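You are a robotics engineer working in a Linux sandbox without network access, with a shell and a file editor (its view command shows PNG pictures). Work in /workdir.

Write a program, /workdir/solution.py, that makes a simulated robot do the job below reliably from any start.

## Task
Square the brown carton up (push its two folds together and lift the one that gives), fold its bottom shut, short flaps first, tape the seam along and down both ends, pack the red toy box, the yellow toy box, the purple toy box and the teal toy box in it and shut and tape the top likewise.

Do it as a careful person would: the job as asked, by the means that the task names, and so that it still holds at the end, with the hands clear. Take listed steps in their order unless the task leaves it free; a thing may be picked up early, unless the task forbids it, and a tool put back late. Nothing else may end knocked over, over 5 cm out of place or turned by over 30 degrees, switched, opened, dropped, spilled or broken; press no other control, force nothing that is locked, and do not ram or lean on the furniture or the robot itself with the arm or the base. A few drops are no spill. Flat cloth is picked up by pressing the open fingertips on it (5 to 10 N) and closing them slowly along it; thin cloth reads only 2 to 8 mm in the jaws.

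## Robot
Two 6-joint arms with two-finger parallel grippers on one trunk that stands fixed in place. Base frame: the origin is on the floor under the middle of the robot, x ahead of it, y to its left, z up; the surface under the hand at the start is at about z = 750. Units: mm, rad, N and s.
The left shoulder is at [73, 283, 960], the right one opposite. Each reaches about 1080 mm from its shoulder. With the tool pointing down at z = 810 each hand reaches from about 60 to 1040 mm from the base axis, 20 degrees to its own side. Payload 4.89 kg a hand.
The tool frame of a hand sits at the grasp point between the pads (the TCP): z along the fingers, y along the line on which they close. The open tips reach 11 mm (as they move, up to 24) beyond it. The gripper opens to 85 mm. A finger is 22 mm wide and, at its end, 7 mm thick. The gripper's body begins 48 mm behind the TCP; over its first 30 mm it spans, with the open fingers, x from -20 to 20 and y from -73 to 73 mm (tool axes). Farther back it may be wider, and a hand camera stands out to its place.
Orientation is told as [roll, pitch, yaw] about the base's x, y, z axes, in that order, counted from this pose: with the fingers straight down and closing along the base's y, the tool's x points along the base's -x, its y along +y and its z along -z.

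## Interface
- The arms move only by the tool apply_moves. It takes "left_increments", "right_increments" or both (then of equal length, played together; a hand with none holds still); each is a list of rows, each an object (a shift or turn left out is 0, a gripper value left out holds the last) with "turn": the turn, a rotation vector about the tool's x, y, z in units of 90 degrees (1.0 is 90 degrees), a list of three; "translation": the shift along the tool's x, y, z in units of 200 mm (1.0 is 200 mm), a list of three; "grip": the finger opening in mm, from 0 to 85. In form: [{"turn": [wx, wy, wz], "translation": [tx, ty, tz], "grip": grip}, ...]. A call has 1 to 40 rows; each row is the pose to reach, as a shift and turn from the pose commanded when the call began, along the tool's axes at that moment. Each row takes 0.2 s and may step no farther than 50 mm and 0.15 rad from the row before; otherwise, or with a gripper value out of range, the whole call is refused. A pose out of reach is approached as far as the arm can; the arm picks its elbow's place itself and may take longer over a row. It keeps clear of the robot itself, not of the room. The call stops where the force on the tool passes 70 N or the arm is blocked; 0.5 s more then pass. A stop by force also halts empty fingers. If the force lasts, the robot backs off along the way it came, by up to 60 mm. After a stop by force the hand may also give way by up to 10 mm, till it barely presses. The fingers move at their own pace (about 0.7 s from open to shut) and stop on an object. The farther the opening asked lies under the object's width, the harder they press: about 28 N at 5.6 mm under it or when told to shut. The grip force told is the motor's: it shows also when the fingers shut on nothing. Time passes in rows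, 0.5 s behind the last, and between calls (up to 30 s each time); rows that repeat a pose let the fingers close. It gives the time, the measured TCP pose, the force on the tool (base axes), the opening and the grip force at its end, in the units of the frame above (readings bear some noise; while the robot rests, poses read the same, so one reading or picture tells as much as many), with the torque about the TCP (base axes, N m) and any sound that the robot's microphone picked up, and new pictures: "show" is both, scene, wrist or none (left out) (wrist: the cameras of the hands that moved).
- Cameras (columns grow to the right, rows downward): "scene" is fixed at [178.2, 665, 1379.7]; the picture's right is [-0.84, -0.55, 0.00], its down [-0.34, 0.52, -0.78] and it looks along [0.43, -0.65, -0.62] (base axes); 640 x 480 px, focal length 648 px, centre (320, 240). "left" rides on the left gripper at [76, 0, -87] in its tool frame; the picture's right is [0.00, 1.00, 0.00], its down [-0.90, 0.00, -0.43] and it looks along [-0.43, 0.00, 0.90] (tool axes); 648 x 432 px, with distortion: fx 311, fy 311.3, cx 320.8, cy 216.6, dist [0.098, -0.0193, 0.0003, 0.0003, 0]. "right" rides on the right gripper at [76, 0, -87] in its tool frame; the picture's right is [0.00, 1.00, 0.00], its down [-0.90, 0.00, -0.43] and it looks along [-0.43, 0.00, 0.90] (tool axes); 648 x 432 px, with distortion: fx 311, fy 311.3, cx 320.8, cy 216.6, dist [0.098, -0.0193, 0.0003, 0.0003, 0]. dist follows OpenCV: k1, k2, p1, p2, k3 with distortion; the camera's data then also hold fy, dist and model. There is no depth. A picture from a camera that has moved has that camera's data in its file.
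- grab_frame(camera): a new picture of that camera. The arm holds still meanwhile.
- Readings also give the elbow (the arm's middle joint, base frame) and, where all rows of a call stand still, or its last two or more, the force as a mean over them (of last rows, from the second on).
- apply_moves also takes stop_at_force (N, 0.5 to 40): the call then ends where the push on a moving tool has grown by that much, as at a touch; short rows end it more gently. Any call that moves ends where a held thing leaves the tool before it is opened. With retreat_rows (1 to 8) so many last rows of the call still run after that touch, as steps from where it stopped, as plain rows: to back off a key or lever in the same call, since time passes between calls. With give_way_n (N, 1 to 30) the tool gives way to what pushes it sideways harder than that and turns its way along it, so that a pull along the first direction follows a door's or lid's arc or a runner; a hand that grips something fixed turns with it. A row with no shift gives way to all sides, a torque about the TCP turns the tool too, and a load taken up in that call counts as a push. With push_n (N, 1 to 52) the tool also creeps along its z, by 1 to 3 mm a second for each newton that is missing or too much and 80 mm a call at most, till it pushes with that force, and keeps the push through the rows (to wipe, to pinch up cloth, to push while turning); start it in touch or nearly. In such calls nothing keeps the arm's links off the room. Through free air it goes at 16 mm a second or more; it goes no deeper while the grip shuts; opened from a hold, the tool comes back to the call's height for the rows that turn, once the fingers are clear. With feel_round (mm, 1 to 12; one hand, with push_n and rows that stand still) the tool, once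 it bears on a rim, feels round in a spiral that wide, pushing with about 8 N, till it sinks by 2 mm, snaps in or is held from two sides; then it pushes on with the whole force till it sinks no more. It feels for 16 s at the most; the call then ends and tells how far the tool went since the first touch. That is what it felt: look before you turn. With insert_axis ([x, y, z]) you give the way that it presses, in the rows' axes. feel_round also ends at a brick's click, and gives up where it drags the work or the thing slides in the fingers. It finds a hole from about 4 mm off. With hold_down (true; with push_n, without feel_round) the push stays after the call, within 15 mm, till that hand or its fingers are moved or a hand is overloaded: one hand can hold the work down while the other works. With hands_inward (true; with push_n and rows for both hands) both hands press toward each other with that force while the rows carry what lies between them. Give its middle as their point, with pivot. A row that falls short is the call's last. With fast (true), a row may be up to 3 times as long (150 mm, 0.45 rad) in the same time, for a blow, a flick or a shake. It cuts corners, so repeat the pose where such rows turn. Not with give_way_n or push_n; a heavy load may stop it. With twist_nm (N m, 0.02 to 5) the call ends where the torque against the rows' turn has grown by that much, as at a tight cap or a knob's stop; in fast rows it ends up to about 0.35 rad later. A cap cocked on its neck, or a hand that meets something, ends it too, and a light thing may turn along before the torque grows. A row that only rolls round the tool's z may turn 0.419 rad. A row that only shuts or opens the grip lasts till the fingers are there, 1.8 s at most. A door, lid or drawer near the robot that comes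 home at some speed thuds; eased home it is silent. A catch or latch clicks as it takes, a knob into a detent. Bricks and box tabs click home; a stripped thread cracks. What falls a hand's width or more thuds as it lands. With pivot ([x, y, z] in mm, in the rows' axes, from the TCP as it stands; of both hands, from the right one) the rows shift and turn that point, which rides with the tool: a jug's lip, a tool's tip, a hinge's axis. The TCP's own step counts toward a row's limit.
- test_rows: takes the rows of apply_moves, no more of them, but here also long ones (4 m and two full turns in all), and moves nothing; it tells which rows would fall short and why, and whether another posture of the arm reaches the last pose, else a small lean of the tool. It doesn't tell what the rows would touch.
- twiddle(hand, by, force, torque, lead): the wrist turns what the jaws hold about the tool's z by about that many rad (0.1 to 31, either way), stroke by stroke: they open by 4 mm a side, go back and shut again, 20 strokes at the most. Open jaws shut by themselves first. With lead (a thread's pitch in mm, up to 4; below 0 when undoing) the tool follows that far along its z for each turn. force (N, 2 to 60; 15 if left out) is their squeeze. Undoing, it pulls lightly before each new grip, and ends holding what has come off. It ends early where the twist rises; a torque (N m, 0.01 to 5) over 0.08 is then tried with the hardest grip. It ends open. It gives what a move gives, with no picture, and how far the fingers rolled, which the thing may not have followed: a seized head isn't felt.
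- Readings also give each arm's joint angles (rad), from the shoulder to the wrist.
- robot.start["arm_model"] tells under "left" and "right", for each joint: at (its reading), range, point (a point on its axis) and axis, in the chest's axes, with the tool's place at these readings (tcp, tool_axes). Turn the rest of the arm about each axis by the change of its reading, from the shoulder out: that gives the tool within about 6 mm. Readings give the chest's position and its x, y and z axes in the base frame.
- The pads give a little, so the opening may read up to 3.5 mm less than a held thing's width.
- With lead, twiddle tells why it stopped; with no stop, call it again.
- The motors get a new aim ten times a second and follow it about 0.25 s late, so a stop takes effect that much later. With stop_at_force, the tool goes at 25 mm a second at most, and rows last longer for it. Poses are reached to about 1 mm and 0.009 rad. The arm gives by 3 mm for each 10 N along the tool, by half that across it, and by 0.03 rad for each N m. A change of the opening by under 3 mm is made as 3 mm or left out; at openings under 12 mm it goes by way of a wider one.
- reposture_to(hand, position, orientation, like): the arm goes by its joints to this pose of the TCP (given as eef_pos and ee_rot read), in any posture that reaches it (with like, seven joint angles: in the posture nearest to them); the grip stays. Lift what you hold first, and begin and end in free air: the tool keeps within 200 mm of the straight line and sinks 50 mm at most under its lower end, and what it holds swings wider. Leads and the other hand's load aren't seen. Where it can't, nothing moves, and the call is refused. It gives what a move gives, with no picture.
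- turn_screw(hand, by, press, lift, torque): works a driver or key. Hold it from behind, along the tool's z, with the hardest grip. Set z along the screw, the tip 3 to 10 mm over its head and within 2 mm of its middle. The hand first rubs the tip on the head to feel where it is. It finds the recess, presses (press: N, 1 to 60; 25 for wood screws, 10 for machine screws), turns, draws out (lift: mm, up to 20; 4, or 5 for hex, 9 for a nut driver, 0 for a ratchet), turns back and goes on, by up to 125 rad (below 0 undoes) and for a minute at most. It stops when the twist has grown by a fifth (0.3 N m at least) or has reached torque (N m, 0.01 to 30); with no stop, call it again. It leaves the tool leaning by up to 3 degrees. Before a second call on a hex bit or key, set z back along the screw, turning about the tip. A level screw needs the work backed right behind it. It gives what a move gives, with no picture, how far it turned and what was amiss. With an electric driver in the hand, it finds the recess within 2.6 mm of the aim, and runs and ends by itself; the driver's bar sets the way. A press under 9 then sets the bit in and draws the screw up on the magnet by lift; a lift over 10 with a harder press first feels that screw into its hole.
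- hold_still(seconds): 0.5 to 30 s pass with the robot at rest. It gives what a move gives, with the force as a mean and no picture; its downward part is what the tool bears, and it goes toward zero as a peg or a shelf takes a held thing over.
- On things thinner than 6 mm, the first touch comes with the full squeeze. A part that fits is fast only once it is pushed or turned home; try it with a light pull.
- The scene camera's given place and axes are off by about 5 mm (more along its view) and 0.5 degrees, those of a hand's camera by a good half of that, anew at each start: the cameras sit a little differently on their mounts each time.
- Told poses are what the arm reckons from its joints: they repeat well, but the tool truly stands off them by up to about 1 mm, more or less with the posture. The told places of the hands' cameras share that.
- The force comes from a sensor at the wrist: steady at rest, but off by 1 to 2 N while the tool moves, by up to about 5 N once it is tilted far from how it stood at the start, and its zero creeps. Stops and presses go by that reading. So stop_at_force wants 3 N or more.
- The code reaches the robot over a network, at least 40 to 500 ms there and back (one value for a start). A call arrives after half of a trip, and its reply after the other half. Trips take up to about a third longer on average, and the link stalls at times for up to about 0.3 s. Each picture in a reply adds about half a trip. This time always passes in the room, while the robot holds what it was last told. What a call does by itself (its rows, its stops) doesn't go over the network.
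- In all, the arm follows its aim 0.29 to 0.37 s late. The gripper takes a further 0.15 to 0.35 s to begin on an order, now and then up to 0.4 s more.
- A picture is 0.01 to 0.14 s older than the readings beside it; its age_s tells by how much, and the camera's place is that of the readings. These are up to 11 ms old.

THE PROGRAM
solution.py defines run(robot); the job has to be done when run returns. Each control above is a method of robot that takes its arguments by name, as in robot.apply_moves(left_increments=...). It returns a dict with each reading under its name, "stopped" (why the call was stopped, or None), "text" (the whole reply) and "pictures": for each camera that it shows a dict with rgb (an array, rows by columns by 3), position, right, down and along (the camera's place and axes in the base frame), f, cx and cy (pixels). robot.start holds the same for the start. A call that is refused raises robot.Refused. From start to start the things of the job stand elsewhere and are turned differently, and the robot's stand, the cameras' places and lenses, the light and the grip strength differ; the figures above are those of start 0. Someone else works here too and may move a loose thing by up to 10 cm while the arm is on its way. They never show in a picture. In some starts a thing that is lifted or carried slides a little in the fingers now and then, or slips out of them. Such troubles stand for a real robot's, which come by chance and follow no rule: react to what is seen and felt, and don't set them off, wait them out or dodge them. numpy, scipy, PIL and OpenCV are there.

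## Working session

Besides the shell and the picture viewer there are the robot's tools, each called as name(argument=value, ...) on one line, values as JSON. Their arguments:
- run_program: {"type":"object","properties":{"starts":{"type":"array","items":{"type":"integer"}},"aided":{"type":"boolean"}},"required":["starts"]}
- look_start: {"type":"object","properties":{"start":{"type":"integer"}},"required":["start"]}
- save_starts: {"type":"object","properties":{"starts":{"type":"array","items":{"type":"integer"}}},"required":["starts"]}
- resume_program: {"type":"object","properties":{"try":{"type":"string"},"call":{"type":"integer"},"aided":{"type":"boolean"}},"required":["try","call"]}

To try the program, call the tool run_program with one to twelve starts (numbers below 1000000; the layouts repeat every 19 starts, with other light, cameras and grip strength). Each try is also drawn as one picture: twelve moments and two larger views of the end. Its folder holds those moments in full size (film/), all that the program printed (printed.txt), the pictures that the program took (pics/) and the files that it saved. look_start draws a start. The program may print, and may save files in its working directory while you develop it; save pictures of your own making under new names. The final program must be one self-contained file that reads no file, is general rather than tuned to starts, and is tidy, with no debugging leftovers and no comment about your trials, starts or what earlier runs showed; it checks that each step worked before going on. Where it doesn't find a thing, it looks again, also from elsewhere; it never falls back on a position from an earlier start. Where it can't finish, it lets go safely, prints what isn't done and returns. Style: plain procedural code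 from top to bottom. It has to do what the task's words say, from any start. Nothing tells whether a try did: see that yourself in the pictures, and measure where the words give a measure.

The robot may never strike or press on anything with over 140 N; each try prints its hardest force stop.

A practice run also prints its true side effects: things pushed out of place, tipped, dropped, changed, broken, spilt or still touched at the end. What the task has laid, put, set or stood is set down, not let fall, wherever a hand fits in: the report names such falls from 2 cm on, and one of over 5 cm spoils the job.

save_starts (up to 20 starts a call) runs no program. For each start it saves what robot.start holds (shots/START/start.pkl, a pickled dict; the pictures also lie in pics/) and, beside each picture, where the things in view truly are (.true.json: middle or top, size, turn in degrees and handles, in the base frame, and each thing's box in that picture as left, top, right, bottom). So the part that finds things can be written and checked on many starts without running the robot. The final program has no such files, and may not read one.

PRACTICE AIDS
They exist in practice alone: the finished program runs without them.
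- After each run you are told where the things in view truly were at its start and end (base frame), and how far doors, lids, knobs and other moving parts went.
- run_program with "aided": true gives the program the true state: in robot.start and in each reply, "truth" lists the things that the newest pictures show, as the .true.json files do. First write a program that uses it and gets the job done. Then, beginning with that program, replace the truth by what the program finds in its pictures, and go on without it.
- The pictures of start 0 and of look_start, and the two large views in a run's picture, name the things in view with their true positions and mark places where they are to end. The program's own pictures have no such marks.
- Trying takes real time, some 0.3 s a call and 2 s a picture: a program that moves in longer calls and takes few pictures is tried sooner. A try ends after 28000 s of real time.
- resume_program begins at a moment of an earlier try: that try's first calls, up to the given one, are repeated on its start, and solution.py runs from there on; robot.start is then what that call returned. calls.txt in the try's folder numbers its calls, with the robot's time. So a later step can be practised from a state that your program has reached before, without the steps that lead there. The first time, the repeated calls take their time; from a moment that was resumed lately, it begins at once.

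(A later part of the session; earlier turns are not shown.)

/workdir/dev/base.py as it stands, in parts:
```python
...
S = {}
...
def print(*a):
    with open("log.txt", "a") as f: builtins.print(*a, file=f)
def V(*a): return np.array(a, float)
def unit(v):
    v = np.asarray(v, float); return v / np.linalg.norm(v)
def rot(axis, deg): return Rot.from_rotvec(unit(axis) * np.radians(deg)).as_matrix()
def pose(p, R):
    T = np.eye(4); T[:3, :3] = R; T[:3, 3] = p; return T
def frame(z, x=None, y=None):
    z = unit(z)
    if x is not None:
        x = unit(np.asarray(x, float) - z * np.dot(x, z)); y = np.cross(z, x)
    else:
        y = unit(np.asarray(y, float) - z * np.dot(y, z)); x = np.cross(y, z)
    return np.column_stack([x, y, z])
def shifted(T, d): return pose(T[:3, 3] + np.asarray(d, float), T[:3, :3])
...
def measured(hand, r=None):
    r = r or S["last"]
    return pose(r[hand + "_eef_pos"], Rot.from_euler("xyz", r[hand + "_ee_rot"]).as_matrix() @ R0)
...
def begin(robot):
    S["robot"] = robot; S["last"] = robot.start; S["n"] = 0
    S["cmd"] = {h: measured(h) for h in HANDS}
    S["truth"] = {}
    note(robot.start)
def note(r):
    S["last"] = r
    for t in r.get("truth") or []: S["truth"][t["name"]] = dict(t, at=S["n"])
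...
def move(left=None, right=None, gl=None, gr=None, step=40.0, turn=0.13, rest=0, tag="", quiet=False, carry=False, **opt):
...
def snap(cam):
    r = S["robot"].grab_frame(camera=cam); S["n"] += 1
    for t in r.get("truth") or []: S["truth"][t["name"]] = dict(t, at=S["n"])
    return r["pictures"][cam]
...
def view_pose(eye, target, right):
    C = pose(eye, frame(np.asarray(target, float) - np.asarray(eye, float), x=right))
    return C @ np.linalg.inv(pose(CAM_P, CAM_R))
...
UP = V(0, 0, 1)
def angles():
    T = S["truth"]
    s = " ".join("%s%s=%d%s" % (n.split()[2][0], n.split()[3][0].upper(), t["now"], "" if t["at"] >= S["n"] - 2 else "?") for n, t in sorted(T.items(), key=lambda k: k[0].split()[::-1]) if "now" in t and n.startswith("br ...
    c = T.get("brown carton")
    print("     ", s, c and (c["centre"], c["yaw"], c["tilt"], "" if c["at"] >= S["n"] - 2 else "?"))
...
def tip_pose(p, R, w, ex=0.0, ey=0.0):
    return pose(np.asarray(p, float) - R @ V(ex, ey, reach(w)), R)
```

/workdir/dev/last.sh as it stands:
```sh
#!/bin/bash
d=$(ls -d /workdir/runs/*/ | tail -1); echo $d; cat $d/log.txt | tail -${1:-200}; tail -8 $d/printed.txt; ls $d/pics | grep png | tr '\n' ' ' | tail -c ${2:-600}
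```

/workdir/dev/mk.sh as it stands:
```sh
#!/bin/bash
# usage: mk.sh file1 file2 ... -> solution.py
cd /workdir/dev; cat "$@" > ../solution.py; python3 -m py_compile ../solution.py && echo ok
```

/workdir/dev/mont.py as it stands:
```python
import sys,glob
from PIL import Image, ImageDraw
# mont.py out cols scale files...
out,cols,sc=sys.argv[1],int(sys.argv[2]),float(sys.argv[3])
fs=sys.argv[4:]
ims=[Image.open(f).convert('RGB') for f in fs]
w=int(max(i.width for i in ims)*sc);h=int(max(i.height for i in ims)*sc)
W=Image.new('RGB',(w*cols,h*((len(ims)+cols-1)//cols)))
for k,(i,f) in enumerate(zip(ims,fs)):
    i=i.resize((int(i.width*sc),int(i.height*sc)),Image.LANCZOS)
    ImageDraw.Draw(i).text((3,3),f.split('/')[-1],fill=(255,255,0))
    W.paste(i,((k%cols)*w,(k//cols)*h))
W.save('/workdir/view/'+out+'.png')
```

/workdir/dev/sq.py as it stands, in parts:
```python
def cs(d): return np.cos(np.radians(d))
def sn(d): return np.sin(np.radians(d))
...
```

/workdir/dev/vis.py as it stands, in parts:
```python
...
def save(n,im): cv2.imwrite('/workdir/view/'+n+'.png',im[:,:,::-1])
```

```bash
cd /workdir/dev; cat ../runs/013_start1/calls.txt | tr '\n' ';'; cat > e8.py <<'EOF'
def run(robot):
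    begin(robot)
    e = V(0, -1, 0)
    for k in range(5):
        move(right=[shifted(S["cmd"]["right"], 8 * UP + 12 * e)], step=5, tag="off", show="both", rest=2); angles()
    move(right=[shifted(S["cmd"]["right"], 50 * UP + 20 * e)], step=5, tag="off", show="both", rest=2); angles()
    note(robot.hold_still(seconds=30)); snap("scene"); snap("right"); angles()
EOF
./mk.sh base.py sq.py e8.py
```

```text
1 3.4 s apply_moves;2 5.1 s apply_moves;3 7.5 s apply_moves;4 14.6 s apply_moves;5 18.0 s apply_moves;6 21.8 s apply_moves;7 26.1 s apply_moves;8 29.4 s apply_moves;9 35.0 s apply_moves;10 37.4 s apply_moves;11 40.1 s apply_moves;12 40.9 s grab_frame;13 41.3 s grab_frame;14 43.1 s apply_moves;15 45.3 s apply_moves;16 50.0 s apply_moves;17 52.4 s apply_moves;18 54.6 s apply_moves;19 57.0 s apply_moves;20 59.2 s apply_moves;21 61.4 s apply_moves;22 63.8 s apply_moves;23 66.2 s apply_moves;24 68.6 s apply_moves;25 71.7 s apply_moves;26 102.9 s hold_still;27 103.2 s grab_frame;28 103.7 s grab_frame;ok
```

resume_program(try="013_start1", call=21, aided=true)

```text
start 1: the program ran to its end; ended at 108 s after 9 calls; force stops 0; side effects: none; picture: runs/014_start1/film.png
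truly, at the start (base frame, mm): brown carton middle [487.0, -160.0, 752.0], turned -90.0 degrees; red toy box middle [440.0, 224.0, 770.0], turned -95.0 degrees; brown carton inside top [442.0, -160.0, 828.0], turned -90.0 degrees; yellow toy box middle [604.0, 19.0, 770.0], turned 106.0 degrees; purple toy box middle [596.0, 206.0, 770.0], turned 90.0 degrees; teal toy box middle [382.0, 90.0, 770.0], turned 116.0 degrees; leaflet middle [821.0, -235.0, 883.0], turned -90.0 degrees; brown carton back top flap middle [576.0, -310.0, 761.0], turned to 0.0 degrees (shut 90.0, open 0.0); brown carton back wall middle [487.0, -310.0, 761.0], turned to 178.0 degrees (shut 90.0, open 0.0); brown carton front top flap middle [576.0, -160.0, 752.0], turned to 0.0 degrees (shut 90.0, open 0.0); brown carton left top flap middle [572.0, -125.0, 758.0], turned to 0.0 degrees (shut 90.0, open 0.0); brown carton back bottom flap middle [398.0, -310.0, 761.0], turned to 0.0 degrees (shut 90.0, open 0.0); brown carton left wall middle [487.0, -125.0, 758.0], turned to 2.0 degrees (shut 90.0, open 0.0); red tape gun middle [516.0, -571.0, 779.0], turned 10.0 degrees; brown carton front bottom flap middle [398.0, -160.0, 752.0], turned to 0.0 degrees (shut 90.0, open 0.0); brown carton left bottom flap middle [402.0, -125.0, 758.0], turned to 0.0 degrees (shut 90.0, open 0.0)
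truly, at the end (base frame, mm): brown carton middle [489.0, -246.0, 752.0], turned -90.0 degrees; red toy box middle [440.0, 224.0, 770.0], turned -95.0 degrees; yellow toy box middle [604.0, 19.0, 770.0], turned 106.0 degrees; purple toy box middle [596.0, 206.0, 770.0], turned 90.0 degrees; teal toy box middle [382.0, 90.0, 770.0], turned 116.0 degrees; brown carton back wall middle [489.0, -254.0, 905.0], turned to 93.1 degrees (shut 90.0, open 0.0); brown carton right wall middle [489.0, -362.0, 829.0], turned to 86.9 degrees (shut 90.0, open 0.0); brown carton back bottom flap middle [400.0, -254.0, 905.0], turned to 0.0 degrees (shut 90.0, open 0.0); brown carton back top flap middle [578.0, -254.0, 905.0], turned to 0.0 degrees (shut 90.0, open 0.0); brown carton right bottom flap middle [404.0, -362.0, 828.0], turned to -0.0 degrees (shut 90.0, open 0.0); brown carton right top flap middle [574.0, -362.0, 828.0], turned to -0.0 degrees (shut 90.0, open 0.0); brown carton left wall middle [489.0, -138.0, 829.0], turned to 86.9 degrees (shut 90.0, open 0.0); brown carton left bottom flap middle [405.0, -138.0, 829.0], turned to 0.0 degrees (shut 90.0, open 0.0); brown carton left top flap middle [574.0, -139.0, 829.0], turned to 0.0 degrees (shut 90.0, open 0.0); red tape gun middle [516.0, -571.0, 779.0], turned 10.0 degrees; brown carton front bottom flap middle [400.0, -246.0, 752.0], turned to 0.1 degrees (shut 90.0, open 0.0)
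truly, parts that move: brown carton back top flap turns from 90 (shut) to 0 (open) degrees: 0 at the start, 0 to 0 on the way, 0 at the end; brown carton back wall turns from 90 (shut) to 0 (open) degrees: 178 at the start, 45.9 to 178 on the way, 93.1 at the end; brown carton front top flap turns from 90 (shut) to 0 (open) degrees: 0 at the start, 0 to 0.1 on the way, 0.1 at the end; brown carton left top flap turns from 90 (shut) to 0 (open) degrees: 0 at the start, 0 to 0 on the way, 0 at the end; brown carton back bottom flap turns from 90 (shut) to 0 (open) degrees: 0 at the start, 0 to 0 on the way, 0 at the end; brown carton left wall turns from 90 (shut) to 0 (open) degrees: 2 at the start, 2 to 134.1 on the way, 86.9 at the end; brown carton front bottom flap turns from 90 (shut) to 0 (open) degrees: 0 at the start, 0 to 0.1 on the way, 0.1 at the end; brown carton left bottom flap turns from 90 (shut) to 0 (open) degrees: 0 at the start, 0 to 0 on the way, 0 at the end
```

```bash
/workdir/dev/last.sh 60 100
```

```text
/workdir/runs/014_start1/
#1 t=63.6 off | R 488,-322,919 e0.5/0.0 F-0.7,-0.9,0.0 w45.2
      bB=0 fB=0 lB=0 rB=0 bT=0 fT=0 lT=0 rT=0 bW=79 lW=100 rW=100 ([489.0, -246.0, 752.0], -90.0, 0, '')
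#2 t=65.8 off | R 488,-334,927 e0.3/0.0 F-0.6,-0.4,-0.6 w45.2
      bB=0 fB=0 lB=0 rB=0 bT=0 fT=0 lT=0 rT=0 bW=84 lW=95 rW=95 ([489.0, -246.0, 752.0], -90.0, 0, '')
#3 t=68.0 off | R 488,-346,935 e0.7/0.0 F-0.7,-0.5,-1.1 w45.2
      bB=0 fB=0 lB=0 rB=0 bT=0 fT=0 lT=0 rT=0 bW=90 lW=89 rW=89 ([489.0, -246.0, 752.0], -90.0, 0, '')
#4 t=70.2 off | R 488,-358,943 e0.9/0.0 F-0.6,-0.7,-0.6 w45.2
      bB=0 fB=0 lB=0 rB=0 bT=0 fT=0 lT=0 rT=0 bW=93 lW=86 rW=86 ([489.0, -246.0, 752.0], -90.0, 0, '')
#5 t=72.5 off | R 488,-370,950 e0.9/0.0 F-0.2,-0.2,-0.2 w45.2
      bB=0 fB=0 lB=0 rB=0 bT=0 fT=0 lT=0 rT=0 bW=93 lW=86 rW=86 ([489.0, -246.0, 752.0], -90.0, 0, '')
#6 t=76.3 off | R 488,-389,1001 e1.2/0.0 F-0.6,-0.7,-0.7 w45.2
      bB=0 fB=0 lB=0 rB=0 bT=0 fT=0 lT=0 rT=0 bW=93 lW=86 rW=86 ([489.0, -246.0, 752.0], -90.0, 0, '')
      bB=0 fB=0 lB=0 rB=0 bT=0 fT=0? lT=0 rT=0 bW=93 lW=86 rW=86 ([489.0, -246.0, 752.0], -90.0, 0, '')
g 036_scene.png 037_right.png 037_scene.png 038_right.png 038_scene.png 041_scene.png 042_right.png 
```

```bash
cd /workdir/dev; cat > gun.py <<'EOF'
ROLLER = V(139, -50, 0)
def gun_lying():
    t = S["truth"]["red tape gun"]; return pose(t["centre"], rot(UP, t["yaw"]))
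def gun_grasp(u, alpha, dz=4):
    """tool pose in the gun's frame"""
    z = V(sn(alpha), 0, -cs(alpha)); return pose(V(u, -17, dz), frame(z, x=V(-1, 0, -0.01)))
def gun_at(P, s, psi):
    u = -(cs(psi) * s + sn(psi) * UP); w = np.cross(UP, s); R = np.column_stack([u, np.cross(w, u), w])
    return pose(P - R @ ROLLER, R)
def gun_report(H):
    t = S["truth"]["red tape gun"]; G = measured("right") @ np.linalg.inv(H); Gi = np.linalg.inv(G)
    f = lambda p: (Gi @ np.r_[p, 1])[:3]
    print("      gun centre in expected frame", f(t["centre"]), "handle", f(t["handles"][0]), "M", np.round(S["last"]["right_moment"], 2).tolist(), "gf", S["last"]["right_gripper_force"], "" if t["at"] >= S["n"] - 2 else "?")
EOF
cat > e9.py <<'EOF'
def run(robot):
    begin(robot)
    G0 = gun_lying(); H = gun_grasp(-58, 0); T = G0 @ H
    move(right=shifted(T, 120 * UP), left=view_pose(V(420, 150, 950), V(560, -200, 790), V(1, 0, 0)), gr=50, tag="over", show="both")
    move(right=T, step=20, tag="down")
    move(gr=0, rest=5, tag="shut", show="both"); gun_report(H)
    move(right=shifted(T, 30 * UP), step=8, rest=3, tag="lift", show="both", carry=True); gun_report(H)
    move(right=shifted(T, 200 * UP), step=20, rest=3, tag="lift", show="both", carry=True); gun_report(H)
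    s = unit(V(-0.5, 0.866, 0))
    P = V(690, -330, 900)
    move(right=gun_at(P, s, 60) @ H, step=25, turn=0.1, rest=3, tag="turned", show="both", carry=True); gun_report(H)
    print(S["last"]["text"][:1500])
EOF
./mk.sh base.py sq.py gun.py e9.py
```

```text
ok
```

run_program(starts=[1], aided=true)

```text
start 1: the program ran to its end; ended at 22 s after 6 calls; force stops 0; side effects: carton gun is still touched; picture: runs/015_start1/film.png
truly, at the start (base frame, mm): brown carton middle [487.0, -160.0, 752.0], turned -90.0 degrees; red toy box middle [440.0, 224.0, 770.0], turned -95.0 degrees; brown carton inside top [442.0, -160.0, 828.0], turned -90.0 degrees; yellow toy box middle [604.0, 19.0, 770.0], turned 106.0 degrees; purple toy box middle [596.0, 206.0, 770.0], turned 90.0 degrees; teal toy box middle [382.0, 90.0, 770.0], turned 116.0 degrees; leaflet middle [821.0, -235.0, 883.0], turned -90.0 degrees; brown carton back top flap middle [576.0, -310.0, 761.0], turned to 0.0 degrees (shut 90.0, open 0.0); brown carton back wall middle [487.0, -310.0, 761.0], turned to 178.0 degrees (shut 90.0, open 0.0); brown carton front top flap middle [576.0, -160.0, 752.0], turned to 0.0 degrees (shut 90.0, open 0.0); brown carton left top flap middle [572.0, -125.0, 758.0], turned to 0.0 degrees (shut 90.0, open 0.0); brown carton back bottom flap middle [398.0, -310.0, 761.0], turned to 0.0 degrees (shut 90.0, open 0.0); brown carton left wall middle [487.0, -125.0, 758.0], turned to 2.0 degrees (shut 90.0, open 0.0); red tape gun middle [516.0, -571.0, 779.0], turned 10.0 degrees; brown carton front bottom flap middle [398.0, -160.0, 752.0], turned to 0.0 degrees (shut 90.0, open 0.0); brown carton left bottom flap middle [402.0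, -125.0, 758.0], turned to 0.0 degrees (shut 90.0, open 0.0)
truly, at the end (base frame, mm): brown carton middle [487.0, -160.0, 752.0], turned -90.0 degrees; red toy box middle [440.0, 224.0, 770.0], turned -95.0 degrees; brown carton inside top [442.0, -160.0, 828.0], turned -90.0 degrees; yellow toy box middle [604.0, 19.0, 770.0], turned 106.0 degrees; purple toy box middle [596.0, 206.0, 770.0], turned 90.0 degrees; teal toy box middle [382.0, 90.0, 770.0], turned 116.0 degrees; red tape gun middle [707.0, -291.0, 1044.0], turned -4.0 degrees; brown carton left wall middle [487.0, -125.0, 758.0], turned to 2.0 degrees (shut 90.0, open 0.0); brown carton left bottom flap middle [402.0, -125.0, 758.0], turned to 0.0 degrees (shut 90.0, open 0.0); brown carton left top flap middle [572.0, -125.0, 758.0], turned to 0.0 degrees (shut 90.0, open 0.0); brown carton front bottom flap middle [398.0, -160.0, 752.0], turned to 0.0 degrees (shut 90.0, open 0.0); brown carton front top flap middle [576.0, -160.0, 752.0], turned to 0.0 degrees (shut 90.0, open 0.0); leaflet middle [821.0, -235.0, 883.0], turned -90.0 degrees; brown carton back top flap middle [576.0, -310.0, 761.0], turned to 0.0 degrees (shut 90.0, open 0.0); brown carton back wall middle [487.0, -310.0, 761.0], turned to 178.0 degrees (shut 90.0, open 0.0); brown carton back bottom flap middle [398.0, -310.0, 761.0], turned to 0.0 degrees (shut 90.0, open 0.0)
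truly, parts that move: brown carton back top flap turns from 90 (shut) to 0 (open) degrees: 0 at the start, 0 to 0 on the way, 0 at the end; brown carton back wall turns from 90 (shut) to 0 (open) degrees: 178 at the start, 178 to 178 on the way, 178 at the end; brown carton front top flap turns from 90 (shut) to 0 (open) degrees: 0 at the start, 0 to 0 on the way, 0 at the end; brown carton left top flap turns from 90 (shut) to 0 (open) degrees: 0 at the start, 0 to 0 on the way, 0 at the end; brown carton back bottom flap turns from 90 (shut) to 0 (open) degrees: 0 at the start, 0 to 0 on the way, 0 at the end; brown carton left wall turns from 90 (shut) to 0 (open) degrees: 2 at the start, 2 to 2 on the way, 2 at the end; brown carton front bottom flap turns from 90 (shut) to 0 (open) degrees: 0 at the start, 0 to 0 on the way, 0 at the end; brown carton left bottom flap turns from 90 (shut) to 0 (open) degrees: 0 at the start, 0 to 0 on the way, 0 at the end
```

```bash
/workdir/dev/last.sh 60 400
```

```text
/workdir/runs/015_start1/
#1 t=3.3 over | L 458,42,936 e0.9/0.2 F0.6,0.0,0.6 w85.1 | R 461,-598,903 e0.6/0.2 F0.2,0.5,0.5 w50.5
#2 t=5.8 down | R 462,-598,783 e0.6/0.1 F-0.1,0.0,0.9 w50.5
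#3 t=8.6 shut | R 462,-598,783 e0.6/0.0 F-0.2,0.4,0.8 w22.0
      gun centre in expected frame [ 0.4  0.4 -0.2] handle [-93.1 -17.6  -0.2] M [-0.08, -0.24, 0.11] gf 24.6 
#4 t=11.2 lift | R 461,-598,813 e1.0/0.2 F-0.1,0.0,-2.9 w22.0
      gun centre in expected frame [ 2.6  0.2 -8.5] handle [-89.8 -17.    6.7] M [-0.17, 0.13, -0.03] gf 24.5 
#5 t=14.8 lift | R 461,-598,983 e0.8/0.2 F0.0,0.0,-3.8 w22.0
      gun centre in expected frame [  1.1   1.  -34. ] handle [-73.5 -17.3  22.7] M [-0.14, 0.29, -0.01] gf 25.3 
#6 t=21.9 turned | R 652,-271,1087 e0.6/0.2 F-2.4,0.6,-5.5 w22.0
      gun centre in expected frame [  1.2   0.2 -33.8] handle [-73.4 -17.   22.6] M [0.21, -0.06, -0.33] gf 25.0 
time: 21.9
left_eef_pos: [458.0, 41.9, 935.5]
left_ee_rot: [0.188, -0.707, -1.375]
left_contact_force: [0.2, -0.4, 0.7]
left_mean force: [0.34, -0.67, 0.95]
left_moment: [0.09, 0.01, 0.0]
left_grip_width: 85.1
left_gripper_force: 0.1
left_joint angles: [0.288, 0.145, 0.0, 2.368, 3.067, 1.073, -0.874]
left_elbow: [117.1, 395.9, 1381.0]
right_eef_pos: [652.0, -271.4, 1086.7]
right_ee_rot: [1.576, 1.049, -1.044]
right_contact_force: [-2.4, 0.6, -5.5]
right_mean force: [-2.17, 0.53, -5.71]
right_moment: [0.21, -0.06, -0.33]
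right_grip_width: 22.0
right_gripper_force: 25.0
right_joint angles: [-0.284, 0.464, 0.0, 2.232, 4.271, 0.764, 2.621]
right_elbow: [244.9, -467.2, 1339.9]
right joints allow a turn about the tool's z of: [0.349, -5.585]
chest position: [0.1, 0.3, 960.0]
chest axes: [[1.0, 0.0, -0.0001], [0.0, 1.0, 0.0], [0.0001, 0.0, 1.0]]
000_left.png 000_right.png 000_scene.png 001_left.png 001_right.png 001_scene.png 003_right.png 003_scene.png 004_right.png 004_scene.png 005_right.png 005_scene.png 006_right.png 006_scene.png 
```

```bash
cd /workdir; p=runs/015_start1/pics; python3 dev/mont.py m1 2 0.8 $p/003_right.png $p/005_right.png $p/005_scene.png $p/006_scene.png
```

```text
(no output)
```

View /workdir/view/m1.png

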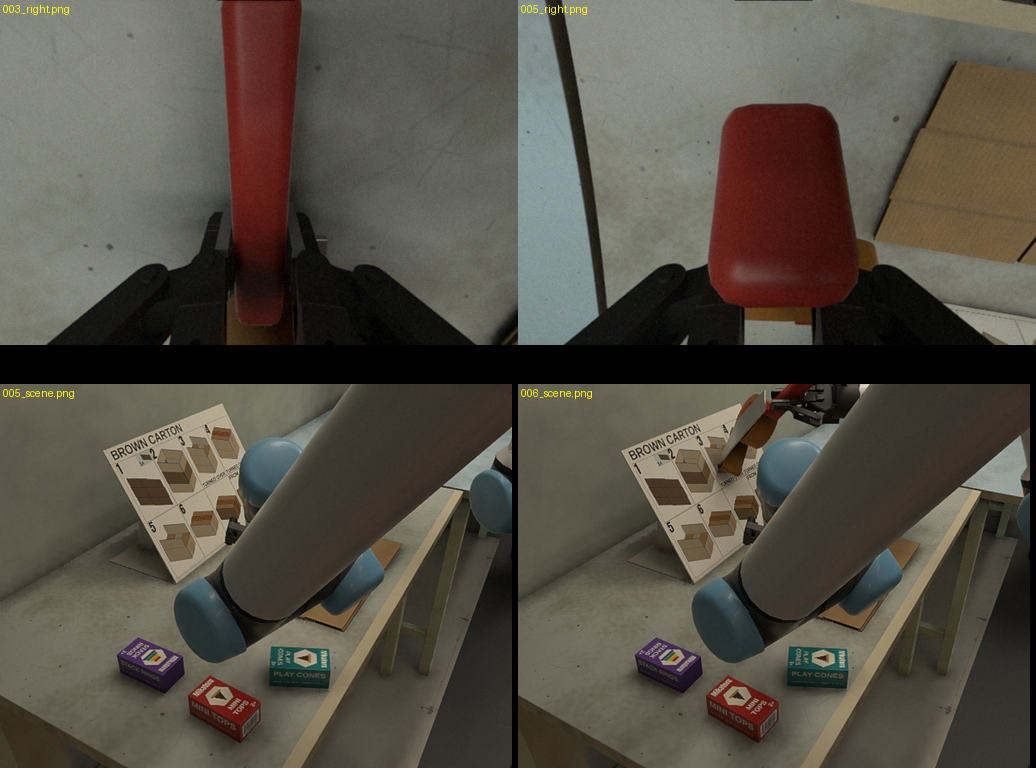

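```bash
cd /workdir/dev; cat > e10.py <<'EOF'
def run(robot):
    begin(robot)
    Gt = pose(V(1.1, 0.5, -34), rot([0, 1, 0], 37)); H = np.linalg.inv(Gt) @ gun_grasp(-58, 0)
    s = V(-1, 0, 0)
    at = lambda x, h, psi: gun_at(V(x, -310, 762.5 + 12 + h), s, psi) @ H
    Lh = lambda z: tip_pose(V(500, -120, z), frame(V(0, -0.5, -0.866), x=V(-1, 0, 0)), 0)
    move(right=at(600, 60, 50), left=Lh(800), gl=0, step=25, turn=0.1, rest=2, tag="turned", show="both", carry=True); gun_report(H)
    move(left=Lh(750), step=5, stop_at_force=12, tag="hold")
    move(right=at(600, -10, 50), step=4, stop_at_force=4, tag="touch", show="both", carry=True); gun_report(H)
    h = (measured("right") @ np.linalg.inv(H) @ np.r_[ROLLER, 1])[2] - 774.5; print("h", h)
    move(right=at(600, h - 4, 50), step=4, rest=3, tag="press", show="both", carry=True); gun_report(H)
    for x in (590, 570, 540, 500, 460):
        move(right=at(x, h - 4, 50), step=8, rest=3, tag="pull", show="both", carry=True); gun_report(H)
    move(right=at(440, 30, 50), step=8, rest=3, tag="lift", show="both", carry=True); gun_report(H)
    move(left=[Lh(800), view_pose(V(480, -50, 860), V(480, -310, 790), V(1, 0, 0))], gl=85, tag="look", show="both")
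EOF
./mk.sh base.py sq.py gun.py e10.py
```

```text
ok
```

resume_program(try="015_start1", call=5, aided=true)

```text
start 1: the program ran to its end; ended at 48 s after 11 calls; force stops 0; side effects: carton gun is still touched; picture: runs/016_start1/film.png
truly, at the start (base frame, mm): brown carton middle [487.0, -160.0, 752.0], turned -90.0 degrees; red toy box middle [440.0, 224.0, 770.0], turned -95.0 degrees; brown carton inside top [442.0, -160.0, 828.0], turned -90.0 degrees; yellow toy box middle [604.0, 19.0, 770.0], turned 106.0 degrees; purple toy box middle [596.0, 206.0, 770.0], turned 90.0 degrees; teal toy box middle [382.0, 90.0, 770.0], turned 116.0 degrees; leaflet middle [821.0, -235.0, 883.0], turned -90.0 degrees; brown carton back top flap middle [576.0, -310.0, 761.0], turned to 0.0 degrees (shut 90.0, open 0.0); brown carton back wall middle [487.0, -310.0, 761.0], turned to 178.0 degrees (shut 90.0, open 0.0); brown carton front top flap middle [576.0, -160.0, 752.0], turned to 0.0 degrees (shut 90.0, open 0.0); brown carton left top flap middle [572.0, -125.0, 758.0], turned to 0.0 degrees (shut 90.0, open 0.0); brown carton back bottom flap middle [398.0, -310.0, 761.0], turned to 0.0 degrees (shut 90.0, open 0.0); brown carton left wall middle [487.0, -125.0, 758.0], turned to 2.0 degrees (shut 90.0, open 0.0); red tape gun middle [516.0, -571.0, 779.0], turned 10.0 degrees; brown carton front bottom flap middle [398.0, -160.0, 752.0], turned to 0.0 degrees (shut 90.0, open 0.0); brown carton left bottom flap middle [402.0, -125.0, 758.0], turned to 0.0 degrees (shut 90.0, open 0.0)
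truly, at the end (base frame, mm): brown carton middle [487.0, -160.0, 756.0], turned -90.0 degrees; red toy box middle [440.0, 224.0, 770.0], turned -95.0 degrees; brown carton inside top [443.0, -163.0, 832.0], turned -90.0 degrees; yellow toy box middle [604.0, 19.0, 770.0], turned 106.0 degrees; purple toy box middle [596.0, 206.0, 770.0], turned 90.0 degrees; teal toy box middle [382.0, 90.0, 770.0], turned 116.0 degrees; red tape gun middle [407.0, -310.0, 914.0], turned 0.0 degrees; brown carton left wall middle [487.0, -125.0, 763.0], turned to 2.0 degrees (shut 90.0, open 0.0); brown carton left bottom flap middle [402.0, -125.0, 763.0], turned to 0.0 degrees (shut 90.0, open 0.0); brown carton front bottom flap middle [398.0, -160.0, 756.0], turned to 0.0 degrees (shut 90.0, open 0.0); brown carton left top flap middle [572.0, -125.0, 763.0], turned to 0.0 degrees (shut 90.0, open 0.0); brown carton front top flap middle [576.0, -160.0, 756.0], turned to 0.1 degrees (shut 90.0, open 0.0); brown carton back wall middle [487.0, -310.0, 759.0], turned to 178.0 degrees (shut 90.0, open 0.0); brown carton back bottom flap middle [398.0, -310.0, 759.0], turned to 0.0 degrees (shut 90.0, open 0.0); brown carton back top flap middle [576.0, -310.0, 759.0], turned to 0.4 degrees (shut 90.0, open 0.0); leaflet middle [821.0, -235.0, 883.0], turned -90.0 degrees
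truly, parts that move: brown carton back top flap turns from 90 (shut) to 0 (open) degrees: 0 at the start, 0 to 0.6 on the way, 0.4 at the end; brown carton back wall turns from 90 (shut) to 0 (open) degrees: 178 at the start, 178 to 178 on the way, 178 at the end; brown carton front top flap turns from 90 (shut) to 0 (open) degrees: 0 at the start, 0 to 0.1 on the way, 0.1 at the end; brown carton left top flap turns from 90 (shut) to 0 (open) degrees: 0 at the start, 0 to 0 on the way, 0 at the end; brown carton back bottom flap turns from 90 (shut) to 0 (open) degrees: 0 at the start, 0 to 0 on the way, 0 at the end; brown carton left wall turns from 90 (shut) to 0 (open) degrees: 2 at the start, 2 to 2 on the way, 2 at the end; brown carton front bottom flap turns from 90 (shut) to 0 (open) degrees: 0 at the start, 0 to 0 on the way, 0 at the end; brown carton left bottom flap turns from 90 (shut) to 0 (open) degrees: 0 at the start, 0 to 0 on the way, 0 at the end
```

```bash
/workdir/dev/last.sh 60 600
```

```text
/workdir/runs/016_start1/
#1 t=20.0 turned | L 500,-108,821 e0.5/0.3 F0.4,-0.3,0.6 w0.0 | R 491,-305,1016 e0.4/0.2 F-2.2,-0.6,-5.9 w22.0
      gun centre in expected frame [-0.1 -0.5 -0. ] handle [-93.1 -17.6  -0.3] M [0.31, -0.02, -0.24] gf 24.7 
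#2 t=23.5 hold | L 501,-109,782 e0.0/0.0 F0.0,-1.1,3.7 w0.0 STOP: stopped in row 10 (left hand): touch
#3 t=27.8 touch | R 492,-305,956 e0.0/0.0 F-1.8,-0.4,-4.4 w22.0 STOP: stopped in row 18 (right hand): touch
      gun centre in expected frame [-0.2 -0.2  0.4] handle [-93.8 -17.6   0.1] M [0.28, -0.12, -0.22] gf 24.2 
h 1.2505471518227296
#4 t=29.8 press | R 490,-305,954 e1.1/1.3 F-2.8,-0.4,1.8 w22.0
      gun centre in expected frame [-0.   0.5 -0.2] handle [-93.1 -17.7   0.5] M [0.33, -0.67, -0.2] gf 24.8 
#5 t=31.9 pull | R 480,-305,954 e1.2/1.6 F-0.9,-0.8,1.5 w22.0
      gun centre in expected frame [-0.4 -0.1 -0.3] handle [-93.5 -17.7   0.5] M [0.31, -0.86, -0.16] gf 24.2 
#6 t=34.3 pull | R 460,-304,954 e0.8/1.4 F-1.1,-0.7,1.8 w22.0
      gun centre in expected frame [-0.3  0.3  0.4] handle [-93.5 -17.5   0.4] M [0.36, -0.94, -0.17] gf 25.2 
#7 t=36.9 pull | R 430,-305,954 e1.1/1.5 F-0.9,-0.7,2.1 w22.0
      gun centre in expected frame [ 0.1  0.2 -0. ] handle [-93.7 -18.4   0.1] M [0.23, -0.95, -0.22] gf 24.7 
#8 t=39.7 pull | R 390,-304,954 e0.9/1.6 F-0.7,-0.5,2.1 w22.0
      gun centre in expected frame [-0.2  0.   0.3] handle [-93.4 -17.5   0.4] M [0.3, -0.98, -0.2] gf 24.2 
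#9 t=42.5 pull | R 351,-304,954 e1.4/1.4 F-0.8,-0.5,1.9 w22.0
      gun centre in expected frame [ 0.1 -0.3  0.2] handle [-93.8 -17.5   0.3] M [0.24, -0.9, -0.2] gf 24.9 
#10 t=43.9 lift | R 348,-305,956 e0.0/0.0 F-1.5,0.0,-2.0 w22.0 TXT: right hand out of reach, approached as far as the arm can: row 1 (row 1: the arm would meet the robot's body; short by 5.0 mm and 0.0 rad)
      gun centre in expected frame [-0.6  0.7 -0.1] handle [-93.5 -17.4  -0.1] M [0.31, -0.4, -0.19] gf 24.5 
#11 t=47.8 look | L 480,-165,861 e0.8/0.3 F0.7,-1.0,0.5 w85.1
007_right.png 007_scene.png 008_left.png 008_right.png 008_scene.png 010_right.png 010_scene.png 011_right.png 011_scene.png 012_right.png 012_scene.png 013_right.png 013_scene.png 014_right.png 014_scene.png 015_right.png 015_scene.png 016_right.png 016_scene.png 017_right.png 017_scene.png 018_left.png 018_scene.png 
```

```bash
cd /workdir; p=runs/016_start1/pics; python3 dev/mont.py m1 2 0.9 $p/018_left.png $p/018_scene.png $p/015_right.png $p/015_scene.png
```

```text
(no output)
```

View /workdir/view/m1.png

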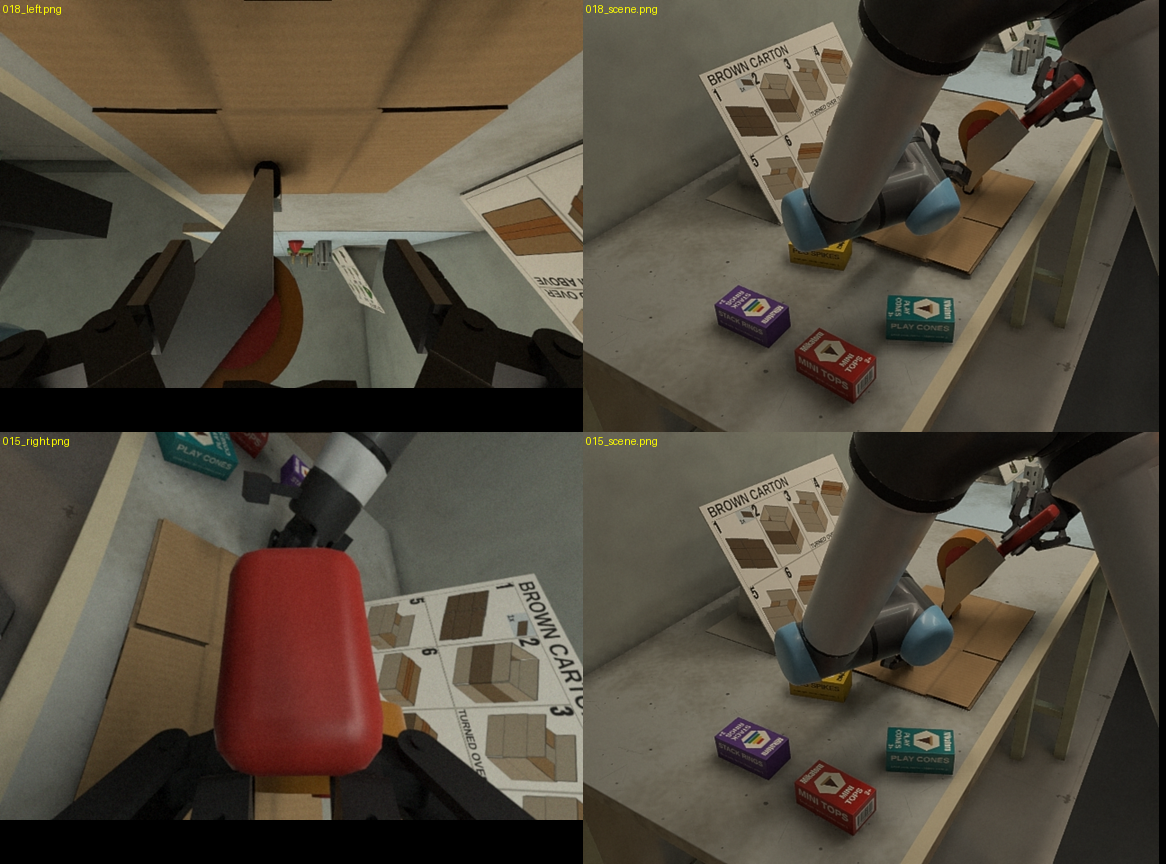

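```bash
cd /workdir; python3 - <<'EOF'
from PIL import Image
def c(p,box,s):
    i=Image.open(p).convert('RGB').crop(box); i=i.resize((i.width*s,i.height*s),Image.BICUBIC); return i.point(lambda v:min(255,int(v*1.6)))
a=c('runs/016_start1/pics/018_left.png',(240,150,360,270),5)
b=c('runs/003_start0/pics/008_right.png',(270,50,390,200),4)
d=c('runs/003_start0/pics/002_right.png',(150,130,300,280),4)
e=c('runs/003_start0/pics/005_right.png',(230,190,370,320),4)
W=Image.new('RGB',(1200,1200)); W.paste(a,(0,0)); W.paste(b,(600,0)); W.paste(d,(0,600)); W.paste(e,(600,600)); W.save('view/m1.png')
EOF
```

```text
(no output)
```

View /workdir/view/m1.png

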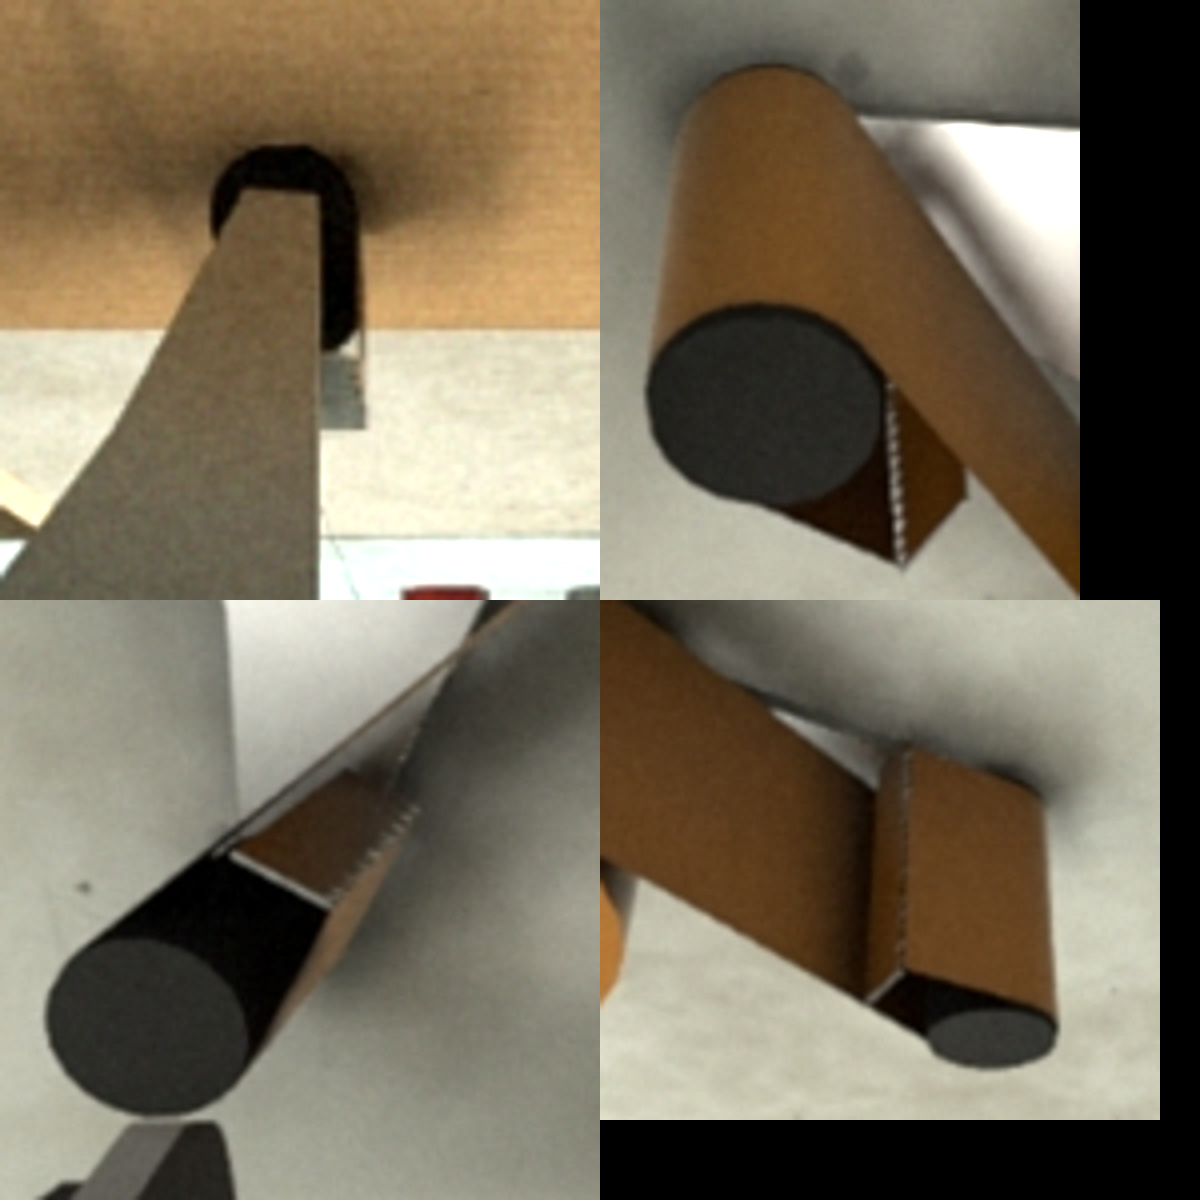

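```bash
cd /workdir/dev; cat > e11.py <<'EOF'
def run(robot):
    begin(robot)
    Gt = pose(V(1.1, 0.5, -34), rot([0, 1, 0], 37)); H = np.linalg.inv(Gt) @ gun_grasp(-58, 0)
    s = V(-1, 0, 0)
    at = lambda x, h, psi: gun_at(V(x, -125, 760 + 12 + h), s, psi) @ H
    move(right=at(510, 60, 50), left=view_pose(V(560, 130, 900), V(490, -125, 780), V(1, 0, 0)), step=25, turn=0.1, rest=2, tag="turned", show="both", carry=True); gun_report(H)
    move(right=at(510, -10, 50), step=4, stop_at_force=4, tag="touch", carry=True); gun_report(H)
    h = (measured("right") @ np.linalg.inv(H) @ np.r_[ROLLER, 1])[2] - 772; print("h", h)
    move(right=at(510, h - 5, 50), step=4, rest=8, tag="press", carry=True); gun_report(H)
    for x in (500, 470, 440):
        move(right=at(x, h - 5, 50), step=8, rest=3, tag="pull", carry=True); snap("left"); gun_report(H)
    move(right=at(440, 25, 50), step=8, rest=3, tag="lift", carry=True); snap("left"); gun_report(H)
EOF
./mk.sh base.py sq.py gun.py e11.py
```

```text
ok
```

resume_program(try="015_start1", call=5, aided=true)

```text
start 1: the program ran to its end; ended at 35 s after 11 calls; force stops 0; side effects: carton gun is still touched; picture: runs/017_start1/film.png
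truly, at the start (base frame, mm): brown carton middle [487.0, -160.0, 752.0], turned -90.0 degrees; red toy box middle [440.0, 224.0, 770.0], turned -95.0 degrees; brown carton inside top [442.0, -160.0, 828.0], turned -90.0 degrees; yellow toy box middle [604.0, 19.0, 770.0], turned 106.0 degrees; purple toy box middle [596.0, 206.0, 770.0], turned 90.0 degrees; teal toy box middle [382.0, 90.0, 770.0], turned 116.0 degrees; leaflet middle [821.0, -235.0, 883.0], turned -90.0 degrees; brown carton back top flap middle [576.0, -310.0, 761.0], turned to 0.0 degrees (shut 90.0, open 0.0); brown carton back wall middle [487.0, -310.0, 761.0], turned to 178.0 degrees (shut 90.0, open 0.0); brown carton front top flap middle [576.0, -160.0, 752.0], turned to 0.0 degrees (shut 90.0, open 0.0); brown carton left top flap middle [572.0, -125.0, 758.0], turned to 0.0 degrees (shut 90.0, open 0.0); brown carton back bottom flap middle [398.0, -310.0, 761.0], turned to 0.0 degrees (shut 90.0, open 0.0); brown carton left wall middle [487.0, -125.0, 758.0], turned to 2.0 degrees (shut 90.0, open 0.0); red tape gun middle [516.0, -571.0, 779.0], turned 10.0 degrees; brown carton front bottom flap middle [398.0, -160.0, 752.0], turned to 0.0 degrees (shut 90.0, open 0.0); brown carton left bottom flap middle [402.0, -125.0, 758.0], turned to 0.0 degrees (shut 90.0, open 0.0)
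truly, at the end (base frame, mm): brown carton middle [487.0, -160.0, 752.0], turned -90.0 degrees; red toy box middle [440.0, 224.0, 770.0], turned -95.0 degrees; brown carton inside top [442.0, -160.0, 828.0], turned -90.0 degrees; yellow toy box middle [604.0, 19.0, 770.0], turned 106.0 degrees; purple toy box middle [596.0, 206.0, 770.0], turned 90.0 degrees; teal toy box middle [382.0, 90.0, 770.0], turned 116.0 degrees; red tape gun middle [455.0, -126.0, 911.0], turned 0.0 degrees; brown carton left top flap middle [572.0, -125.0, 758.0], turned to 0.0 degrees (shut 90.0, open 0.0); brown carton left bottom flap middle [402.0, -125.0, 758.0], turned to 0.0 degrees (shut 90.0, open 0.0); brown carton left wall middle [487.0, -125.0, 758.0], turned to 2.0 degrees (shut 90.0, open 0.0); brown carton front bottom flap middle [398.0, -160.0, 752.0], turned to -0.0 degrees (shut 90.0, open 0.0); brown carton front top flap middle [576.0, -160.0, 752.0], turned to 0.0 degrees (shut 90.0, open 0.0); brown carton back bottom flap middle [398.0, -310.0, 761.0], turned to 0.0 degrees (shut 90.0, open 0.0); brown carton back wall middle [487.0, -310.0, 761.0], turned to 178.0 degrees (shut 90.0, open 0.0); brown carton back top flap middle [576.0, -310.0, 761.0], turned to 0.0 degrees (shut 90.0, open 0.0); leaflet middle [821.0, -235.0, 883.0], turned -90.0 degrees
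truly, parts that move: brown carton back top flap turns from 90 (shut) to 0 (open) degrees: 0 at the start, 0 to 0 on the way, 0 at the end; brown carton back wall turns from 90 (shut) to 0 (open) degrees: 178 at the start, 178 to 178 on the way, 178 at the end; brown carton front top flap turns from 90 (shut) to 0 (open) degrees: 0 at the start, 0 to 0 on the way, 0 at the end; brown carton left top flap turns from 90 (shut) to 0 (open) degrees: 0 at the start, 0 to 0 on the way, 0 at the end; brown carton back bottom flap turns from 90 (shut) to 0 (open) degrees: 0 at the start, 0 to 0 on the way, 0 at the end; brown carton left wall turns from 90 (shut) to 0 (open) degrees: 2 at the start, 2 to 2 on the way, 2 at the end; brown carton front bottom flap turns from 90 (shut) to 0 (open) degrees: 0 at the start, 0 to 0 on the way, -0 at the end; brown carton left bottom flap turns from 90 (shut) to 0 (open) degrees: 0 at the start, 0 to 0 on the way, 0 at the end
```

```bash
/workdir/dev/last.sh 60 600; cd /workdir; d=$(ls -d runs/*/ | tail -1); python3 dev/mont.py m1 2 0.9 $(ls $d/pics/*left.png | tail -4)
```

```text
/workdir/runs/017_start1/
#1 t=20.4 turned | L 533,19,882 e0.7/0.3 F0.6,-1.6,0.8 w85.1 | R 401,-120,1013 e0.6/0.5 F-1.7,-0.6,-5.9 w22.0
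      gun centre in expected frame [-0.4 -0.1 -0.2] handle [-94.  -17.8   0.4] M [0.29, 0.04, -0.18] gf 24.7 
#2 t=25.2 touch | R 401,-120,954 e0.0/0.0 F-1.6,-0.8,-4.4 w22.0 STOP: stopped in row 18 (right hand): touch
      gun centre in expected frame [-0.2 -0.2  0.5] handle [-93.2 -17.8   0.6] M [0.29, -0.15, -0.16] gf 24.9 
h 2.0525215267872454
#3 t=27.9 press | R 400,-120,952 e2.3/1.0 F-1.6,-0.2,2.9 w22.0
      gun centre in expected frame [-0.   0.5  0.6] handle [-93.8 -17.4   0.6] M [0.23, -0.89, -0.06] gf 24.7 
#4 t=29.2 pull | R 396,-120,952 e0.0/0.0 F-1.1,0.1,1.9 w22.0 TXT: right hand out of reach, approached as far as the arm can: row 2 (row 2: the arm would meet the robot's body; short by 6.0 mm and 0.0 rad)
      gun centre in expected frame [-0.3  0.2  0.7] handle [-94.1 -17.7   0.7] M [0.14, -0.92, -0.16] gf 24.1 
#6 t=30.8 pull | R 396,-120,952 e0.0/0.0 F-1.3,0.2,2.4 w22.0 TXT: right hand out of reach, approached as far as the arm can: row 1 (row 1: the arm would meet the robot's body; short by 7.0 mm and 0.0 rad)
      gun centre in expected frame [-0.3  0.3  0.8] handle [-94.  -17.6  -0.2] M [0.14, -0.91, -0.15] gf 25.0 
#8 t=32.4 pull | R 396,-120,952 e0.0/0.0 F-1.6,0.2,2.1 w22.0 TXT: right hand out of reach, approached as far as the arm can: row 1 (row 1: the arm would meet the robot's body; short by 7.0 mm and 0.0 rad)
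      gun centre in expected frame [-0.3  0.3  0.8] handle [-94.  -17.6  -0.2] M [0.18, -0.92, -0.16] gf 24.9 
#10 t=33.9 lift | R 396,-120,952 e0.0/0.0 F-1.2,0.3,2.0 w22.0 TXT: right hand out of reach, approached as far as the arm can: row 1 (row 1: the arm would meet the robot's body; short by 8.0 mm and 0.0 rad)
      gun centre in expected frame [-0.3  0.3  0.8] handle [-94.  -17.6  -0.2] M [0.18, -0.89, -0.12] gf 25.0 
007_right.png 007_scene.png 008_left.png 008_right.png 008_scene.png 013_left.png 015_left.png 017_left.png 020_left.png 
```

View /workdir/view/m1.png

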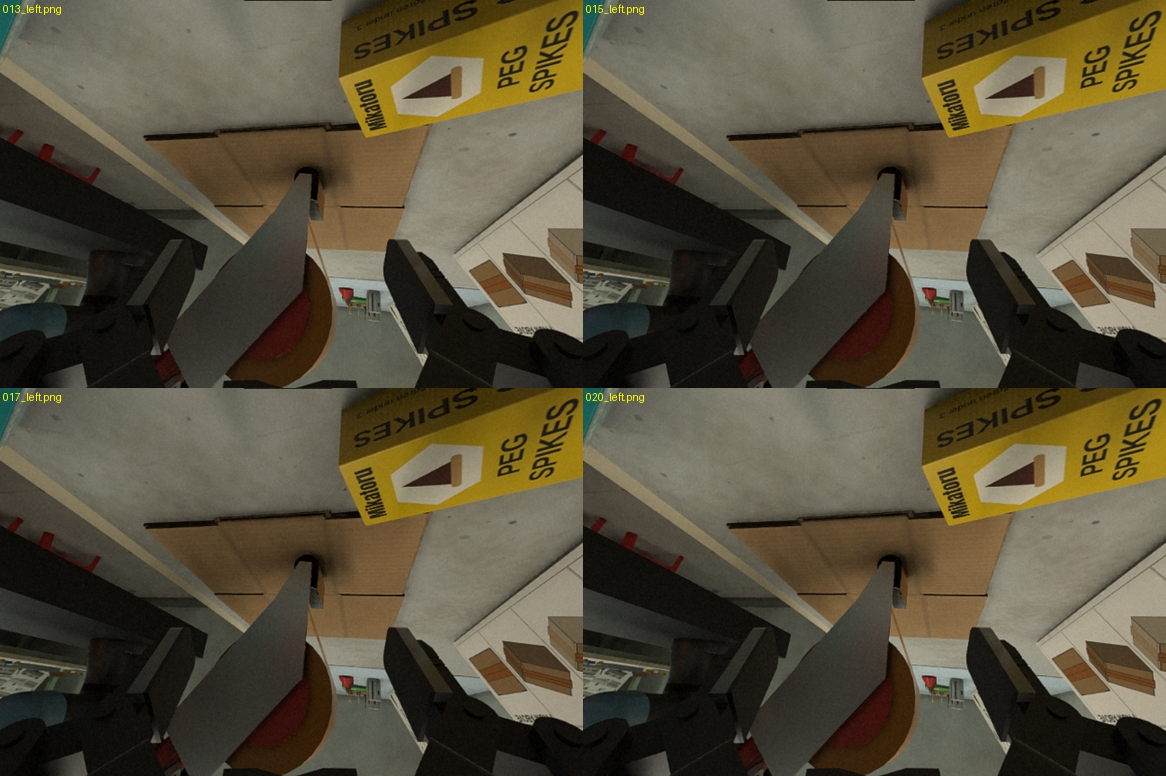

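```bash
cd /workdir/dev; cat > e11.py <<'EOF'
def run(robot):
    begin(robot)
    Gt = pose(V(1.1, 0.5, -34), rot([0, 1, 0], 37)); H = np.linalg.inv(Gt) @ gun_grasp(-58, 0)
    s = V(-1, 0, 0)
    at = lambda x, h, psi: gun_at(V(x, -125, 760 + 12 + h), s, psi) @ H
    move(right=at(510, 60, 90), left=view_pose(V(540, 100, 900), V(490, -125, 780), V(1, 0, 0)), step=25, turn=0.1, rest=2, tag="turned", show="both", carry=True); gun_report(H)
    move(right=at(510, -10, 90), step=4, stop_at_force=4, tag="touch", carry=True); gun_report(H)
    h = (measured("right") @ np.linalg.inv(H) @ np.r_[ROLLER, 1])[2] - 772; print("h", h)
    move(right=at(510, h - 8, 90), step=4, rest=8, tag="press", carry=True); gun_report(H)
    move(right=at(460, h - 8, 90), step=8, rest=3, tag="pull", carry=True); snap("left"); gun_report(H)
    move(right=[at(460, 20, 90), at(500, 20, 90)], step=8, rest=3, tag="lift", carry=True); snap("left"); gun_report(H)
    move(right=[at(500, 10, p) for p in (100, 110, 120, 130, 139)], step=20, rest=3, tag="tilt", carry=True); gun_report(H)
    move(right=at(500, h - 6, 139), step=4, rest=8, tag="press", carry=True); snap("left"); gun_report(H)
    move(right=[at(500, h - 5, p) for p in (130, 120, 110)] + [at(450, h - 5, 110)], step=10, rest=3, tag="pull", carry=True); snap("left"); gun_report(H)
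    move(right=at(450, 25, 110), step=8, rest=3, tag="lift", carry=True); snap("left"); gun_report(H)
EOF
./mk.sh base.py sq.py gun.py e11.py
```

```text
ok
```

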